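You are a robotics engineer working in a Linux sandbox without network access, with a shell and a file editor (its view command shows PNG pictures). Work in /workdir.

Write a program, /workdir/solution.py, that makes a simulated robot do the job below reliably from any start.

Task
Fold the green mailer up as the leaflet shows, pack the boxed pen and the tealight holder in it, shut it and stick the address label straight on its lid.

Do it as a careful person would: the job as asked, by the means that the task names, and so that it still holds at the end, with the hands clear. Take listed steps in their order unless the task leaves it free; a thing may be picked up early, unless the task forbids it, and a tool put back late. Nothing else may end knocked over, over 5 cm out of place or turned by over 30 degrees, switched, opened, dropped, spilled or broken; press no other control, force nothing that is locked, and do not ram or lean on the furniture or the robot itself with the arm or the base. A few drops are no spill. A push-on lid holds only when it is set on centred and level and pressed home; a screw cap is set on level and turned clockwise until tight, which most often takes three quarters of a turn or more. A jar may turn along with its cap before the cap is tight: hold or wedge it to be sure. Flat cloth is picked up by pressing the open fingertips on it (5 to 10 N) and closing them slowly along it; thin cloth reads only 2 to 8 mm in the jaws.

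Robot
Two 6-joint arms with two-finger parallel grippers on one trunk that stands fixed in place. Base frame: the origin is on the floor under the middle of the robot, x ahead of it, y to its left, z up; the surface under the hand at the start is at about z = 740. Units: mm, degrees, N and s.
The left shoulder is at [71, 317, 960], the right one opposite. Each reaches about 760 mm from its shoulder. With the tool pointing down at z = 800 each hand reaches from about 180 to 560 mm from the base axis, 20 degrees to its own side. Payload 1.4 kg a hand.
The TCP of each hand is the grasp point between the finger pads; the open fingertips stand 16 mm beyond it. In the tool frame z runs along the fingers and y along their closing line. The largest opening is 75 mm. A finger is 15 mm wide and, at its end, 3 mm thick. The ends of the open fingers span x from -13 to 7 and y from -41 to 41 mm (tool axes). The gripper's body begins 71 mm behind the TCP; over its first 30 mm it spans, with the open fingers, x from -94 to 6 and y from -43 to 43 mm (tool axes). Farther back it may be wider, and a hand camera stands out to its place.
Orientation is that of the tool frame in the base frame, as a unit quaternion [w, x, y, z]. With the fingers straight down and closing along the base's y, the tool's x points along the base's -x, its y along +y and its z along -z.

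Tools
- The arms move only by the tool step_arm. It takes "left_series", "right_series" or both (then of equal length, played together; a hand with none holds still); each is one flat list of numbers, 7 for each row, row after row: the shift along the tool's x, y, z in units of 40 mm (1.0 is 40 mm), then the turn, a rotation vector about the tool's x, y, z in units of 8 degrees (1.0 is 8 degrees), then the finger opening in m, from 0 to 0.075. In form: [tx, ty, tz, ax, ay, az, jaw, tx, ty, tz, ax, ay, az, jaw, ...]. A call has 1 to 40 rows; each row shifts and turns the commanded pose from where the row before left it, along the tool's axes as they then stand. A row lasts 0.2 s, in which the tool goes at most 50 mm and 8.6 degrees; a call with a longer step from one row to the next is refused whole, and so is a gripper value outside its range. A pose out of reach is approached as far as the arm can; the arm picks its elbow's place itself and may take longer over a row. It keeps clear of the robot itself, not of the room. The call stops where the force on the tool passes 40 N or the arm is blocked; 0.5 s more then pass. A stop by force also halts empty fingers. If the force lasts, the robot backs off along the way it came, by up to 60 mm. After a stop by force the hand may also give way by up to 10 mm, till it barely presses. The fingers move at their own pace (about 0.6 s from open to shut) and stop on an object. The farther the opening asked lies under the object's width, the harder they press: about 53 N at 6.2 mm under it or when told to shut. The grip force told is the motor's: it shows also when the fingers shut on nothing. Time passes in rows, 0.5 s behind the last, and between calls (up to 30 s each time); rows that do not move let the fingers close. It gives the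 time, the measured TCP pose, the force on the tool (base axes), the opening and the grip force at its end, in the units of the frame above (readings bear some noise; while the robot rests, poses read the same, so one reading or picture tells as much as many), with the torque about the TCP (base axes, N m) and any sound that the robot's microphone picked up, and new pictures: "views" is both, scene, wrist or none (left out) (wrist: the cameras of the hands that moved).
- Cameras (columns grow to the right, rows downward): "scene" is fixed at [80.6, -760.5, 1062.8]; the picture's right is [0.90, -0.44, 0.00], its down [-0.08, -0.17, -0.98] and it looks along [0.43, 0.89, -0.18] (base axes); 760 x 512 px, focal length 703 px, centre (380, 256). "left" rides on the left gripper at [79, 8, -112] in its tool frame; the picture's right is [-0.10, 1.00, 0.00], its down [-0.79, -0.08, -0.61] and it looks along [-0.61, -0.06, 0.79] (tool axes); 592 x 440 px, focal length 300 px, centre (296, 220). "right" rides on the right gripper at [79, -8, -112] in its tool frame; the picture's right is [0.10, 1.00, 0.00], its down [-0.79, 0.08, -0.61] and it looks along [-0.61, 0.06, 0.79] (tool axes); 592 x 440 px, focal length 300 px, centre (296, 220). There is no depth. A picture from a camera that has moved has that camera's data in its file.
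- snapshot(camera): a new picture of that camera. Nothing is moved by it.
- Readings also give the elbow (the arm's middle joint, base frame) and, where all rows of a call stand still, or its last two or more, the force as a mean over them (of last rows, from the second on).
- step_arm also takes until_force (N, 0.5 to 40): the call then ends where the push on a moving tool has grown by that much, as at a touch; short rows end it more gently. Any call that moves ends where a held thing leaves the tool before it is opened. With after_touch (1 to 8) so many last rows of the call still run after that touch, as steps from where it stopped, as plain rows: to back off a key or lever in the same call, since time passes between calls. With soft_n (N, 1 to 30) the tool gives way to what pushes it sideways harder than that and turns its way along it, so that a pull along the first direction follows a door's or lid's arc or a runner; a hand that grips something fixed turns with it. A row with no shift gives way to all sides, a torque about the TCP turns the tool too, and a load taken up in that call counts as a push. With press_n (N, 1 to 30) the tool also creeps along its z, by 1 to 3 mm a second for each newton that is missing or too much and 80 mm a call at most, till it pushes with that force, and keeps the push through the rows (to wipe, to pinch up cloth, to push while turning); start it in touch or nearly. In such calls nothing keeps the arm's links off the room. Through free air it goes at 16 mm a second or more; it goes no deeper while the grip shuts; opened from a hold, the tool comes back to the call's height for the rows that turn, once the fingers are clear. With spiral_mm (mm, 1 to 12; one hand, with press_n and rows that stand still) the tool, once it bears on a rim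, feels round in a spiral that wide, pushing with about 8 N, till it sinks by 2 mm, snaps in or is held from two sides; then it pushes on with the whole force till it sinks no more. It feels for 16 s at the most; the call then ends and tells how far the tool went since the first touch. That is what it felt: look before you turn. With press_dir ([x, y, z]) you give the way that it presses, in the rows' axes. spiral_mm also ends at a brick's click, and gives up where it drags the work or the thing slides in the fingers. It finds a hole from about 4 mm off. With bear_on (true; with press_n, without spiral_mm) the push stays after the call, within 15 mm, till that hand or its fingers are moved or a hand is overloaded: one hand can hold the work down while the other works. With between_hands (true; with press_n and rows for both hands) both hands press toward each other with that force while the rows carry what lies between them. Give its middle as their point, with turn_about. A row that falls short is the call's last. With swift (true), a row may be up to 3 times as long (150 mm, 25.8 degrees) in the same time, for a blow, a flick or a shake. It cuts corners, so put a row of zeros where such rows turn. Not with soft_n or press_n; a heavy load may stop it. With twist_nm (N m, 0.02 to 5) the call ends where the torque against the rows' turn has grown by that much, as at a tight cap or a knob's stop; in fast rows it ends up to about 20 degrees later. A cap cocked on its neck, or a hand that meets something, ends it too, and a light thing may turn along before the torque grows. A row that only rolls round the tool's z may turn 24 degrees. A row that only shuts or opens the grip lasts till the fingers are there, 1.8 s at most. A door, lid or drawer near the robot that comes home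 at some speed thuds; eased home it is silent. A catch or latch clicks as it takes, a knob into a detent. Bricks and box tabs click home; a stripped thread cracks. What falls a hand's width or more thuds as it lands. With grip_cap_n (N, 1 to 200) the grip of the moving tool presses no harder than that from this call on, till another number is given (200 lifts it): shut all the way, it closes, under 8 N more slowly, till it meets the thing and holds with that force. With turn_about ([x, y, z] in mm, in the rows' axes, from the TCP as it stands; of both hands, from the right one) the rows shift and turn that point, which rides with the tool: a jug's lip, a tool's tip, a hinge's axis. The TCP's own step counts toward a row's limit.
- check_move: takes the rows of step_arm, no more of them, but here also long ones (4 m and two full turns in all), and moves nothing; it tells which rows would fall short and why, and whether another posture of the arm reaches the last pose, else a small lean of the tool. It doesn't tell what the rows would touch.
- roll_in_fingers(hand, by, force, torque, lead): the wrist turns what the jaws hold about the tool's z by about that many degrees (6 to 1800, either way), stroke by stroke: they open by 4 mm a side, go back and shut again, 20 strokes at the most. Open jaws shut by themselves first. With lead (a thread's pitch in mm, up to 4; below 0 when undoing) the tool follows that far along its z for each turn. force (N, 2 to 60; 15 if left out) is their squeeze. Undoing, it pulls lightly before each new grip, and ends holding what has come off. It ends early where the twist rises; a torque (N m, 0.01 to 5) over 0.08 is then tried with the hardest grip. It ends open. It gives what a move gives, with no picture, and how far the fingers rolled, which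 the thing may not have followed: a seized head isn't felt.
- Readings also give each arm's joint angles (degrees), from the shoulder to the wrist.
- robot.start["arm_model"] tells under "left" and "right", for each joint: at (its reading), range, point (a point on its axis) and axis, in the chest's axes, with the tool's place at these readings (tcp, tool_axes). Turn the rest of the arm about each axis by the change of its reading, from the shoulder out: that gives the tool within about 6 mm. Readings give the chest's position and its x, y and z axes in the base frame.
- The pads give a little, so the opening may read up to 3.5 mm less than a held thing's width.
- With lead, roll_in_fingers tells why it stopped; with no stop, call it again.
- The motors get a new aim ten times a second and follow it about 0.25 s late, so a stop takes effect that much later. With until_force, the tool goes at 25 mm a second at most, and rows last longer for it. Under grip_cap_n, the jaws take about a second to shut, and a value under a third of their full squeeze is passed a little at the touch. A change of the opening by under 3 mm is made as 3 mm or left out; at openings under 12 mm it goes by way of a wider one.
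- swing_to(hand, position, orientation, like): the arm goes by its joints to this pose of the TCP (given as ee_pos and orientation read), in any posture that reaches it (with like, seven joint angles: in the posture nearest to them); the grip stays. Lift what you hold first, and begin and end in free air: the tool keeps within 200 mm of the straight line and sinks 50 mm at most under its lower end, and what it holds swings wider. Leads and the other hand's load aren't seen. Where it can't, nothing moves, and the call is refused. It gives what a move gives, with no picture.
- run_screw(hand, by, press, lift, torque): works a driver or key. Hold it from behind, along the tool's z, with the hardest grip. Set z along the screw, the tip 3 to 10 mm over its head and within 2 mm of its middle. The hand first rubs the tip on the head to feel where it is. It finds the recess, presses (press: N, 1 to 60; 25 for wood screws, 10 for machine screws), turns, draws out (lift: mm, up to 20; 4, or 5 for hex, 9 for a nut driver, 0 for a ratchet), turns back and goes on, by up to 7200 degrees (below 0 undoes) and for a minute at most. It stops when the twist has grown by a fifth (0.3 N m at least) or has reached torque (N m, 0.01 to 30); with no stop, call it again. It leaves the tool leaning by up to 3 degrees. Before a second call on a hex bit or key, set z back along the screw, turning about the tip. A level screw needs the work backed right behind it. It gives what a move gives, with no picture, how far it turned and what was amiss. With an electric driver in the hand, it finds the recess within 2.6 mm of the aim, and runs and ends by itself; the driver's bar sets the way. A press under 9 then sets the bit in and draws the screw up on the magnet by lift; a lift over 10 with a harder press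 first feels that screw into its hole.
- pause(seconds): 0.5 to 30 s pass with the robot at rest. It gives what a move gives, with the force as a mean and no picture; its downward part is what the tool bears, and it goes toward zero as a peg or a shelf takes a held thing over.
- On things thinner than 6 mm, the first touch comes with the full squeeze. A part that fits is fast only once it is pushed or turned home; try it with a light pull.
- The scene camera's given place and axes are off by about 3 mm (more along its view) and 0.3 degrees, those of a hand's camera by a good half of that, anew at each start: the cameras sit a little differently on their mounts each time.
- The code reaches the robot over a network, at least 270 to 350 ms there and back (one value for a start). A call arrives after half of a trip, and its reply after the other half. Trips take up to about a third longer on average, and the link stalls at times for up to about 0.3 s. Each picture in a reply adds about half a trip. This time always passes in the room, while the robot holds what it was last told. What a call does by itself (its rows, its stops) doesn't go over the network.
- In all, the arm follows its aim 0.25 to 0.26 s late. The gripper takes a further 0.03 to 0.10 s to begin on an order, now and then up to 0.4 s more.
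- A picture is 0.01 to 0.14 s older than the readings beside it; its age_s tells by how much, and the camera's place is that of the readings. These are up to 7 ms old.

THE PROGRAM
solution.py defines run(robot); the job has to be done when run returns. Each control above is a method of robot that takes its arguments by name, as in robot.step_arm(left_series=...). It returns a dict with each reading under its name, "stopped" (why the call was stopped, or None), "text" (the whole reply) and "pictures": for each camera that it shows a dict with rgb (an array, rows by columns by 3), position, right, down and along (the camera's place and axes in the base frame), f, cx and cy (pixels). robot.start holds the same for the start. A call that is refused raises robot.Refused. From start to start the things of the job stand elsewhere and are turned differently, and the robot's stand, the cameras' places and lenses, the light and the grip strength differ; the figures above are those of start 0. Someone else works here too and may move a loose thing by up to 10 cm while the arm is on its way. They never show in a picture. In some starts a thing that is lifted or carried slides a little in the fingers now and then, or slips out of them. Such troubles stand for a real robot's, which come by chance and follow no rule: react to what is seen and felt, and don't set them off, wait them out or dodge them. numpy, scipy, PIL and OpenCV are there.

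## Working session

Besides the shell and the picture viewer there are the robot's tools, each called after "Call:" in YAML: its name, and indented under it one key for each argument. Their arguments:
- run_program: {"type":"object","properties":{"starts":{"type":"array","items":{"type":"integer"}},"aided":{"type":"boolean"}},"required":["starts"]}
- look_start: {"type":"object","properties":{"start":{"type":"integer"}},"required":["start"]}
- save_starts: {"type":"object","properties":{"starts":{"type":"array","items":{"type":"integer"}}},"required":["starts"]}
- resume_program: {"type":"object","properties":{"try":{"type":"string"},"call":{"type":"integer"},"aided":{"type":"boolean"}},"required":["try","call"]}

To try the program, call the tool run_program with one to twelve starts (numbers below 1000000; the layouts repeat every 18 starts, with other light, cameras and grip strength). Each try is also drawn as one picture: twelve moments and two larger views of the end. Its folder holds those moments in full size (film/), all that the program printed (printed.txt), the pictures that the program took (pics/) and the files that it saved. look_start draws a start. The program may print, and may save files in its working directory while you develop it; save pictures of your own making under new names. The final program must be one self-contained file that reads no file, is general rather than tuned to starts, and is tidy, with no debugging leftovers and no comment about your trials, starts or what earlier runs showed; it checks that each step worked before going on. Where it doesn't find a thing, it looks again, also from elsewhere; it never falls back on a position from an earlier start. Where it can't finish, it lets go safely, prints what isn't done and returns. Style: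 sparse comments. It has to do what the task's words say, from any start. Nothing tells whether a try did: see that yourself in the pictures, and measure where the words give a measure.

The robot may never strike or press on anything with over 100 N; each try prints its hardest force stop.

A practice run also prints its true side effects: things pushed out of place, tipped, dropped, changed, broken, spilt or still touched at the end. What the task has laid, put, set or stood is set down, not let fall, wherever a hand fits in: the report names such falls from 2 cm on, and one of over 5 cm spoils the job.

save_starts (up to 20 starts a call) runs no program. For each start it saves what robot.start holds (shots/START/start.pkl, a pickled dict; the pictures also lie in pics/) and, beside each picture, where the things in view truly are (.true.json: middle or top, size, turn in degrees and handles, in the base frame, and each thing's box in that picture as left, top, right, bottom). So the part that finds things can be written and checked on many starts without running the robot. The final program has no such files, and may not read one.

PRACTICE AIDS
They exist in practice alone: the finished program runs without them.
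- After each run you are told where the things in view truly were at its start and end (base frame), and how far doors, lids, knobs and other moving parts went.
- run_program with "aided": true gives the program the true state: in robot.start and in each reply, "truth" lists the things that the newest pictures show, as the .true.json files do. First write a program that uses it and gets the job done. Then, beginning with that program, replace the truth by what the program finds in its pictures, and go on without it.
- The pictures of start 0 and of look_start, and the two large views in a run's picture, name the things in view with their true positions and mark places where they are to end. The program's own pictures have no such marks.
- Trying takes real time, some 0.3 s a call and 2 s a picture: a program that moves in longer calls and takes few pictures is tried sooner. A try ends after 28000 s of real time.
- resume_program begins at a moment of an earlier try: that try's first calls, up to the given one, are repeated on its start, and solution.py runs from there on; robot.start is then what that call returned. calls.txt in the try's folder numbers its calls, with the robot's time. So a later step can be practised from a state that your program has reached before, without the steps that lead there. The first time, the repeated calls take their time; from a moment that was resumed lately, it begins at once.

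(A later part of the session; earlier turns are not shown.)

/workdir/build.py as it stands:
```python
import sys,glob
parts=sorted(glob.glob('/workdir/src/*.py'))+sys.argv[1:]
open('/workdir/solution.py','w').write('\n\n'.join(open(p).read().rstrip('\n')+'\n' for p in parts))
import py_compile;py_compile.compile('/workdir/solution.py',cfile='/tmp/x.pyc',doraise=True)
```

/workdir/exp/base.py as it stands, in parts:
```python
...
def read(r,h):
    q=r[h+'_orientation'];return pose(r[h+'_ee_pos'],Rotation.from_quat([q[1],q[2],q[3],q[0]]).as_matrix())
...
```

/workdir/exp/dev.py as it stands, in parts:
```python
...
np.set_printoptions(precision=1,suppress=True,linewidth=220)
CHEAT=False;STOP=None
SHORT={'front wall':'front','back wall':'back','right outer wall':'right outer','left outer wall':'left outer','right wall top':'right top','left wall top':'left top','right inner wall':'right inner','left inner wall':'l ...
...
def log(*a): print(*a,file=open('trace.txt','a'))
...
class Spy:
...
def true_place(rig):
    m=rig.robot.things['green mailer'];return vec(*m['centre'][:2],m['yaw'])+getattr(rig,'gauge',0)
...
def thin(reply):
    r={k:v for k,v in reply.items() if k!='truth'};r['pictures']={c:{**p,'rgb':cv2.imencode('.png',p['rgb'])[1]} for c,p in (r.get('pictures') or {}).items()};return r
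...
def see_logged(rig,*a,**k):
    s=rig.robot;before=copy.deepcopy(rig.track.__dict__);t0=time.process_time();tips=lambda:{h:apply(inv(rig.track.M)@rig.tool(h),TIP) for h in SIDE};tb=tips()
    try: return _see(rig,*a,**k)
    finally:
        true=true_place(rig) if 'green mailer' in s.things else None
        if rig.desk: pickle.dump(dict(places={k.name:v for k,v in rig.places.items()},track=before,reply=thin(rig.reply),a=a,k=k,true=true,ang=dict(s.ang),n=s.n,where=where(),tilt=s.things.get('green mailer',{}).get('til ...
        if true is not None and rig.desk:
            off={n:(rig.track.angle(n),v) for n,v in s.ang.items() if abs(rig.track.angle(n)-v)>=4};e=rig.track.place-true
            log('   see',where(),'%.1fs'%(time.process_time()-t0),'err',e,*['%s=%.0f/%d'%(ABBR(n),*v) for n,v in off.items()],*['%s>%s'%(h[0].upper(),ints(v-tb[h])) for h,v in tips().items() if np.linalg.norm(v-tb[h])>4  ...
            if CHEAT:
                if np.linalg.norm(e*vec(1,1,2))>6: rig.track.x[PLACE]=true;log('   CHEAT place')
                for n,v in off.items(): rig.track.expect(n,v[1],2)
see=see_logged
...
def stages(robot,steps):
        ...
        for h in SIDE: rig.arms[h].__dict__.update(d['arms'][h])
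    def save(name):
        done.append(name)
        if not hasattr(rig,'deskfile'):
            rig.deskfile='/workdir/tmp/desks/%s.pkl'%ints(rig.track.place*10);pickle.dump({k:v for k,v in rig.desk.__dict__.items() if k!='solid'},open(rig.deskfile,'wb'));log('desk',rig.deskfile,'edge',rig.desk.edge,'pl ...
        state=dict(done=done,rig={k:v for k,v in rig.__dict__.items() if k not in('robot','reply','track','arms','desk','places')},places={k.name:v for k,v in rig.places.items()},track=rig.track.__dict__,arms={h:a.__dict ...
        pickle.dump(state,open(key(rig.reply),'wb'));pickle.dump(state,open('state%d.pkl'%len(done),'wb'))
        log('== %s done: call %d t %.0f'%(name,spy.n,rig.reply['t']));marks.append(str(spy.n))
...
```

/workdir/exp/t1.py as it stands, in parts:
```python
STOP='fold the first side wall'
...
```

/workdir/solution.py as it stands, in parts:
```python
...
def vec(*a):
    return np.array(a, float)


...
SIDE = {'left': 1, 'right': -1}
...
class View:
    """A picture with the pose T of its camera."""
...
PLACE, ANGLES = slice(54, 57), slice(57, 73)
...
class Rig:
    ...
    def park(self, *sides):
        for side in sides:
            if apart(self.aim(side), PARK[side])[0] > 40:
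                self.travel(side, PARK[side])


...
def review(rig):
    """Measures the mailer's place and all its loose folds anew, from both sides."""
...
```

```bash
cd /workdir && cat src/40_rig.py && cat sees.py
```

```text
# ---------------------------------------------------------------- moving the arms

LAG = vec(0.15, 0.34, 0.25, 0.22, 0.2, 0.2)
STIFFNESS = vec(80, 80, 80, 30, 25, 25)
PARK = {side: pose((300, 340 * SIDE[side], 950), rz(-20 * SIDE[side]) @ ry(-10) @ DOWN) for side in SIDE}


def touch(point, R, x=0.0, y=0.0):
    """The pose that brings the fingertips, or a spot beside them, to a point."""
    return pose(np.asarray(point, float) - R @ (TIP + vec(x, y, 0)), R)


def eased(side, T, error):
    """The joint readings for a pose; at the end of its reach the hand leans a little about its fingertips."""
    for turns in [[FREE]] + [size * np.vstack([np.eye(3), -np.eye(3)]) for size in (2, 4, 6, 9, 12)]:
        joints, margin = max((joints_for(side, T @ turn_about(TIP, turn), error) for turn in turns), key=lambda option: option[1])
        if margin > 0:
            return joints
    raise Failed(f'the {side} arm does not reach there')


class Arm:
    def __init__(self, side, reply):
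        self.side, self.jaw, self.load = side, 75.0, []
        self.reset(reply)

    def reset(self, reply):
        self.command = read_pose(reply, self.side)
        self.joints = solve_arm(self.side, self.command)[0]
        self.lean, self.trim, self.push, self.rests = np.zeros(6), np.zeros(6), np.zeros(3), 0.2

    def rested(self, reply):
        """Where the free hand comes to rest tells what pose the robot is really aiming at."""
        self.rests += 1
        expected, found = chain(self.side, self.joints + self.trim)[0], read_pose(reply, self.side)
        nearer = blend(expected, found, max(0.15, 1 / self.rests, 1 - 3 / (apart(expected, found)[0] + 0.1)))
        self.command = nearer @ inv(expected) @ self.command

    def lead_in(self, steps):
        joints, jaw, push = steps[0]
        return [(self.joints + s * (joints - self.joints), jaw, s * push) for s in (0.25, 0.5, 0.75)] + steps

    def row(self, joints, jaw, push):
        """Rows that take the joints there, allowing for their friction and for a push on something."""
        self.lean = np.clip(self.lean + (joints - self.joints) / 0.15, -1, 1)
        self.trim = self.trim * np.exp(-np.abs(joints - self.joints) / 10)
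        self.joints, self.jaw, self.push = joints, jaw, push
        T, points, axes = chain(self.side, joints)
        torque = np.cross(axes, apply(T, TIP) - points) @ push / 1000
        goal = chain(self.side, joints + self.lean * LAG + self.trim + np.degrees(torque / STIFFNESS))[0]
        goal = blend(self.command, goal, 1 / max(1, *np.divide(apart(self.command, goal), (49, 8.4))))
        step, self.command = inv(self.command) @ goal, goal
        return list(step[:3, 3] / 40) + list(rotvec(step[:3, :3]) / 8) + [np.clip(jaw, 0, 75) / 1000]


class Rig:
    """The robot, moved by true poses. A way is a list of stops: pose, jaw opening and push."""

    def __init__(self, robot):
        self.robot, self.reply = robot, robot.start
        self.arms = {side: Arm(side, self.reply) for side in SIDE}
        self.track, self.desk, self.places, self.clicks = Tracker(), None, {}, 0
        self.holder = self.taken_at = self.slant = self.labelling = None

    def read_joints(self, side):
        return solve_arm(side, read_pose(self.reply, side))[0]

    def tool(self, side):
        return true_pose(side, self.read_joints(side), self.track.error(side))

    def aim(self, side):
        return true_pose(side, self.arms[side].joints, self.track.error(side))

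    def miss(self, side):
        return np.linalg.norm(apply(self.tool(side), TIP) - apply(self.aim(side), TIP))

    def gap(self, side):
        return self.reply[side + '_finger_gap']

    def parts(self, side):
        return arm_parts(side, self.tool(side), self.gap(side))

    def screens(self):
        """What may stand between a camera and the card, apart from the arms."""
        plinth = grid([100, 172], np.linspace(-520, 520, 27), [780, 872], [0])
        feeder = grid([-60, 60], [-43, 99], [0, FEEDER_TOP], [3])
        return [plinth] + [moved(lying(self.places[LABEL]), feeder) for _ in range(LABEL in self.places)]

    def views(self):
        views = [View(name, picture) for name, picture in self.reply.get('pictures', {}).items()]
        for view in views:
            if view.name != 'scene':
                view.joints = self.read_joints(view.name)
                self.track.mount.setdefault(view.name, inv(read_pose(self.reply, view.name)) @ view.given)
            view.T = self.track.camera(view)
            for side in SIDE:
                view.hide(self.parts(side)[:3] if side == view.name else self.parts(side), view.clear)
            view.screened = view.clear.copy()
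            view.hide(self.screens(), view.screened)
        return views

    def snap(self, *cameras):
        """Pictures from these cameras; those of the last move are used where there are any."""
        for camera in cameras:
            pictures = self.reply.get('pictures') or {}
            if camera not in pictures:
                self.reply = {**self.reply, 'pictures': {**pictures, **self.robot.snapshot(camera=camera)['pictures']}}
        return self.views()

    def play(self, steps, watch=False, views=None, **options):
        """Plays lists of (joints, jaw, push), one for each arm that moves, in the same time."""
        count = max(len(s) for s in steps.values())
        steps = {side: [s[k] for k in np.rint(np.linspace(0, len(s) - 1, count)).astype(int)] for side, s in steps.items()}
        if self.holder and self.holder not in steps:
            arm = self.arms[self.holder]
            steps[self.holder] = [(arm.joints, arm.jaw, np.r_[-0.6 * push[:2], arm.push[2]])
                                  for _, _, push in steps[OTHER[self.holder]]]
        while count:
            before = [copy.copy(arm.__dict__) for arm in self.arms.values()]
            series = {side + '_series': [float(n) for step in s[:40] for n in self.arms[side].row(*step)]
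                      for side, s in steps.items()}
            if views and count <= 40:
                series['views'] = views
            try:
                self.reply = self.robot.step_arm(**series, **options)
            except self.robot.Refused as refusal:
                for arm, state in zip(self.arms.values(), before):
                    arm.__dict__ = state
                raise Failed(str(refusal))
            self.clicks += 'click' in self.reply['text']
            if self.reply['stopped']:
                # A stop takes both commands back to the measured poses, also that of a hand that only holds.
                for side, arm in self.arms.items():
                    if arm.push.any():
                        steps.setdefault(side, [(arm.joints, arm.jaw, arm.push)] * count)
                    arm.reset(self.reply)
                slip = re.search(r'row (\d+).*held thing left', self.reply['stopped'])
                if watch or not slip:
                    raise Failed(self.reply['stopped'])
                steps = {side: self.arms[side].lead_in(s[int(slip[1]) - 1:]) for side, s in steps.items()}
            elif 'short' in self.reply['text']:
                for side in steps:
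                    self.arms[side].reset(self.reply)
                raise FellShort('a move fell short')
            else:
                steps = {side: s[40:] for side, s in steps.items()}
            count = max(len(s) for s in steps.values())

    def line(self, side, way, speed=12.0):
        """Steps along straight lines through the stops of a way."""
        arm, error, offset = self.arms[side], self.track.error(side), pose(TIP)
        last, steps = (self.aim(side) @ offset, arm.jaw, arm.push), []
        for goal in [(T @ offset, jaw, vec(*push)) for T, jaw, push in way]:
            distance, angle = apart(last[0], goal[0])
            count = int(np.ceil(max(distance / speed, angle / 5, abs(goal[1] - last[1]) / 15,
                                    np.linalg.norm(goal[2] - last[2]) / 5, 1)))
            for s in np.arange(1, count + 1) / count:
                joints = eased(side, blend(last[0], goal[0], s) @ inv(offset), error)
                steps.append((joints, last[1] + s * (goal[1] - last[1]), last[2] + s * (goal[2] - last[2])))
            last = goal
        return steps

    def move(self, side, way, speed=12.0, **options):
        self.play({side: self.line(side, way, speed)}, **options)

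    def grip(self, side, jaw, rows=3, **options):
        arm = self.arms[side]
        self.play({side: [(arm.joints, jaw, arm.push)] * rows}, **options)

    def let_go(self, side, jaw=30, back=0.0, up=0.0, **options):
        T, self.holder = self.aim(side), None if self.holder == side else self.holder
        away = shifted(T @ pose((0, 0, -back)), UP * up)
        self.move(side, [(T, max(jaw / 2, self.arms[side].jaw), FREE), (T, jaw, FREE), (away, jaw, FREE)], **options)

    def settle(self, side, within=1.0):
        """Takes up what friction has left between the aim and the free hand."""
        arm = self.arms[side]
        for _ in range(3):
            if self.miss(side) < within:
                return
            arm.trim += np.clip(arm.joints - self.read_joints(side), -1.5, 1.5) * 0.8
            self.play({side: [(arm.joints, arm.jaw, arm.push)]})

    def room(self, side, T, jaw):
        """The least distance of an arm from everything known, for a pose or a stack of poses."""
        parts = arm_parts(side, T, jaw)
        balls = joined(parts[:-1] + [moved(T, load) for load in self.arms[side].load])
        things = self.desk.distance(balls) if self.desk else block_distance(PLINTH, balls[..., :3]) - balls[..., 3]
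        gaps = [balls[..., 2] - balls[..., 3] - DESK, card_distance(self.track.frames(), balls), things]
        return np.min([np.min(gaps, 0).min(-1), between(balls, joined(self.parts(OTHER[side]))) - 14, own_gap(parts)], 0)

    def route(self, side, goal, jaw, berth):
        """Postures that take an arm to the goal through free air."""
        error, start = self.track.error(side), self.aim(side)
        ends = (start, self.room(side, start, self.arms[side].jaw)), (goal, self.room(side, goal, jaw))

        def spare(a, b):
            distance, angle = apart(chain(side, a)[0], chain(side, b)[0])
            T = np.array([true_pose(side, q, error) for q in np.linspace(a, b, 3 + int(max(distance / 18, angle / 8)))[1:]])
            need = [room - 2 + berth / 180 * np.linalg.norm(T[:, :3, 3] - E[:3, 3], axis=1) for E, room in ends]
            return (self.room(side, T, jaw) - np.minimum(np.min(need, 0), berth)).min()

        def retreats(T):
            away = unit(arm_base(side) - T[:3, 3])
            poses = [shifted(T, UP * 60), T @ pose((0, 0, -70)), shifted(T, UP * 130), T @ pose((0, 0, -140)),
                     shifted(T, vec(0, SIDE[side] * 90, 90)), shifted(T, away * 90 + UP * 70)]
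            return [q for q, margin in (joints_for(side, P, error) for P in poses) if margin > 1]

        nodes = [self.arms[side].joints, eased(side, goal, error), solve_arm(side, PARK[side])[0]] + retreats(start) + retreats(goal)
        weights, known = vec(6, 5, 4, 2, 2, 1), {}
        cost = np.array([[20 + np.linalg.norm((a - b) * weights) for b in nodes] for a in nodes])
        while True:
            before, path = dijkstra(cost, indices=0, return_predecessors=True)[1], [1]
            while path[0] != 0:
                path.insert(0, before[path[0]])
            fresh = [leg for leg in zip(path[:-1], path[1:]) if leg not in known]
            if not fresh:
                return [nodes[k] for k in path]
            for i, k in fresh:
                known[i, k] = known[k, i] = spare(nodes[i], nodes[k])
                cost[i, k] = cost[k, i] = cost[i, k] + (known[i, k] < 0) * (3000 - 500 * known[i, k])

    def travel(self, side, goal, jaw=None, pace=1.0, **options):
        """Where the robot keeps an arm from going on, it is tried with a wider berth."""
        jaw = self.arms[side].jaw if jaw is None else jaw
        for berth in (18, 40, 70):
            postures, steps = self.route(side, goal, jaw, berth), []
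            for a, b in zip(postures[:-1], postures[1:]):
                poses = [chain(side, q)[0] for q in np.linspace(a, b, 9)]
                distance, angle = 8 * np.max([apart(A, B) for A, B in zip(poses[:-1], poses[1:])], axis=0)
                count = int(np.ceil(max(distance / 40, angle / 7, 0.01) / pace))
                steps += [(q, jaw, FREE) for q in np.linspace(a, b, count + 1)[1:]]
            with contextlib.suppress(FellShort):
                self.play({side: steps + steps[-1:]}, **options)
                return self.arms[side].rested(self.reply)
        raise Failed(f'the {side} arm finds no way there')

    def park(self, *sides):
        for side in sides:
            if apart(self.aim(side), PARK[side])[0] > 40:
                self.travel(side, PARK[side])


def stance(camera, out=0.0, back=0.0):
    """Fingers down; the camera sticks out toward an angle, and the tool leans outward and back."""
    return rot((-back, out, 0)) @ rz(camera) @ rx(180)


def natural(side, point, lean, spin=0.0, inward=0.0):
    """The fingers at a point, pointing down and away from the shoulder."""
    way = point - arm_base(side)
    return touch(point, rz(atan2d(way[1], way[0]) - inward * SIDE[side]) @ ry(-lean) @ rz(spin * SIDE[side]) @ DOWN)


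def backed(stop, by, jaw):
    return stop[0] @ pose((0, 0, -by)), jaw, FREE


def raised(stop, by, jaw):
    return shifted(stop[0], UP * by), jaw, FREE


def mirrored(side, T):
    return vec(OUT[side], 1, 1, 1)[:, None] * T * vec(1, OUT[side], 1, 1)


class Hand:
    """A hand led in the mailer's frame as the right one would be; the left one does the mirror image."""

    def __init__(self, rig, side):
        self.rig, self.side = rig, side

    @property
    def other(self):
        return Hand(self.rig, OTHER[self.side])

    def travel(self, stop, **options):
        self.rig.travel(self.side, self.rig.track.M @ mirrored(self.side, stop[0]), stop[1], **options)

    def steps(self, way, speed=12.0, places=None):
        frames = lying([self.rig.track.place] * len(way) if places is None else places)
        return self.rig.line(self.side, [(M @ mirrored(self.side, T), jaw, M[:3, :3] @ (vec(OUT[self.side], 1, 1) * push))
                                         for M, (T, jaw, push) in zip(frames, way)], speed)

    def move(self, way, speed=12.0, places=None, **options):
        """With places, the hand takes the mailer along to one for each stop."""
        self.rig.play({self.side: self.steps(way, speed, places)}, **options)
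        if places is not None:
            self.rig.track.x[PLACE] = places[-1]

    def press(self, way, most, speed=6.0):
        """Goes on stop by stop till the hand pushes that hard."""
        with contextlib.suppress(Failed):
            for stop in way:
                self.move([stop], speed)
                if np.linalg.norm(self.rig.reply[self.side + '_wrist_force']) > most:
                    return

    def check_hold(self, what, least=1.0):
        if self.rig.gap(self.side) < least:
            raise Failed(f'the {self.side} hand has not got the {what}')
"""sees.py [-p] run_start[:call]... : replays the logged looks offline; -p draws them to /tmp/m.png"""
import sys,pickle,os,time,glob
src='\n\n'.join(open('/workdir/src/'+f).read() for f in sorted(os.listdir('/workdir/src')) if f.endswith('.py'));open('/tmp/see_src.py','w').write(src)
exec(compile(src,'/tmp/see_src.py','exec'))
np.set_printoptions(precision=0,suppress=True,linewidth=200)
ABBR=lambda n:n if '_' not in n else ''.join(w[0] for w in n.split('_')).capitalize()
THINGS={t.name:t for t in (PEN,TEALIGHT,LABEL,TRAY)}
def records(d):
    with open('/workdir/runs/%s/sees.pkl'%d,'rb') as f:
        while True:
            try: yield pickle.load(f)
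            except EOFError: return
class NoRobot:
    def __init__(s,r): s.start=r
    def snapshot(s,camera): return {'pictures':{}}
def restore(e):
    r=dict(e['reply']);r['pictures']={c:{**p,'rgb':cv2.imdecode(p['rgb'],1)} for c,p in r['pictures'].items()}
    rig=Rig(NoRobot(r));rig.track.__dict__.update(copy.deepcopy(e['track']));rig.places={THINGS[k]:v for k,v in e.get('places',{}).items()};keep=rig.views;rig.seen=[]
    def views():
        if not rig.seen: rig.seen=keep()
        return rig.seen
    rig.views=views;return rig
def draw(v,rig,e):
    im=np.uint8(np.clip(v.rgb[...,::-1]*(0.6+0.4*v.screened[...,None])*1.25,0,255)).copy();E=Outline(v,panel_frames(rig.track.base,rig.track.x[ANGLES]));m,f=E.measure(np.full(len(E.P),2.5))
    for p,g,l in zip(E.px,f,E.line): cv2.circle(im,tuple(np.int32(p+.5)),2 if l else 1,(255,255,0) if g else (0,0,255),-1)
    cv2.putText(im,'%d %s %.2f'%(e['n'],v.name,rig.track.share),(5,20),0,.6,(0,255,255),2);return cv2.resize(im,(592,440)) if v.name!='scene' else im[30:470,84:676]
def check(arg,P=False,ALL=False):
    d,_,ns=arg.partition(':');r,s=d.split('_');d='%03d_start%s'%(int(r),s);ns=[int(n) for n in ns.split(',')] if ns else None;out=[];tiles=[];bad=cnt=0;t0=time.process_time()
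    for e in records(d):
        if ns and e['n'] not in ns or e['true'] is None: continue
        e.setdefault('places',pickle.load(open('/workdir/runs/%s/state1.pkl'%d,'rb'))['places']);rig=restore(e);before=rig.track.place-e['true'];msg=''
        try: see(rig,*e['a'],**e['k'])
        except Failed as x: msg=str(x)
        err=rig.track.place-e['true'];cnt+=1
        off=['%s=%.0f/%d'%(ABBR(n),rig.track.angle(n),v) for n,v in e['ang'].items() if abs(rig.track.angle(n)-v)>=(7 if n in('front','back','lid','tuck') else 10)]
        wrong=np.linalg.norm(err*vec(1,1,2))>5 or off or msg;bad+=bool(wrong)
        if wrong or ns or ALL: out.append(' '.join(map(str,(arg.split(':')[0],e['n'],e['where'].split(':')[0],before,'->',err,*off,''.join(v.name[0] for v in rig.seen),'%.2f'%rig.track.share,msg))))
        if P:
            for v,T in zip(rig.seen,rig.track.cameras): v.T=T;tiles.append(draw(v,rig,e))
    return out,tiles,bad,cnt,time.process_time()-t0
if __name__=='__main__':
    from multiprocessing import Pool
    A=[a for a in sys.argv[1:] if a[0]!='-'];R=Pool(2).starmap(check,[(a,'-p' in sys.argv,'-a' in sys.argv) for a in A]);tiles=sum((r[1] for r in R),[])
    for r in R: print(*r[0],sep='\n',end='\n' if r[0] else '')
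    print('bad %d of %d, %.2fs each'%(sum(r[2] for r in R),sum(r[3] for r in R),sum(r[4] for r in R)/max(1,sum(r[3] for r in R))))
    if tiles:
        c=3 if len(tiles)>4 or len(tiles)==3 else 2;tiles+=[tiles[0]*0]*(-len(tiles)%c);cv2.imwrite('/tmp/m.png',np.vstack([np.hstack(tiles[i:i+c]) for i in range(0,len(tiles),c)]))
```

```bash
cd /workdir && python3 - <<'E'
s=open('exp/dev.py').read()
s=s.replace("""reply=thin(rig.reply),a=a,k=k,""","""reply=thin(rig.reply),a=[[{n:w for n,w in v.__dict__.items() if n!='hues'} for v in x] if isinstance(x,list) else x for x in a],k=k,""")
s=s.replace("CHEAT=False;STOP=None","CHEAT=False;STOP=None;REVIEW=False")
s=s.replace("""            save(name)
""","""            if REVIEW and 0<len(done)<8:
                rig.park(*SIDE);rig.track.x[PLACE]+=vec(18,-14,6);log('REVIEW');review(rig);log('REVIEWED',rig.track.place-true_place(rig))
            save(name)
""")
open('exp/dev.py','w').write(s)
s=open('sees.py').read()
s=s.replace("        try: see(rig,*e['a'],**e['k'])","""        def view(d):
            v=View.__new__(View);v.__dict__.update(d);return v
        try: see(rig,*[[view(d) for d in x] if isinstance(x,list) else x for x in e['a']],**e['k'])""")
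open('sees.py','w').write(s)
E
python3 build.py exp/dev.py && python3 -c "import ast;ast.parse(open('solution.py').read())" && cp -r src old/src_run099
```

```text
(no output)
```

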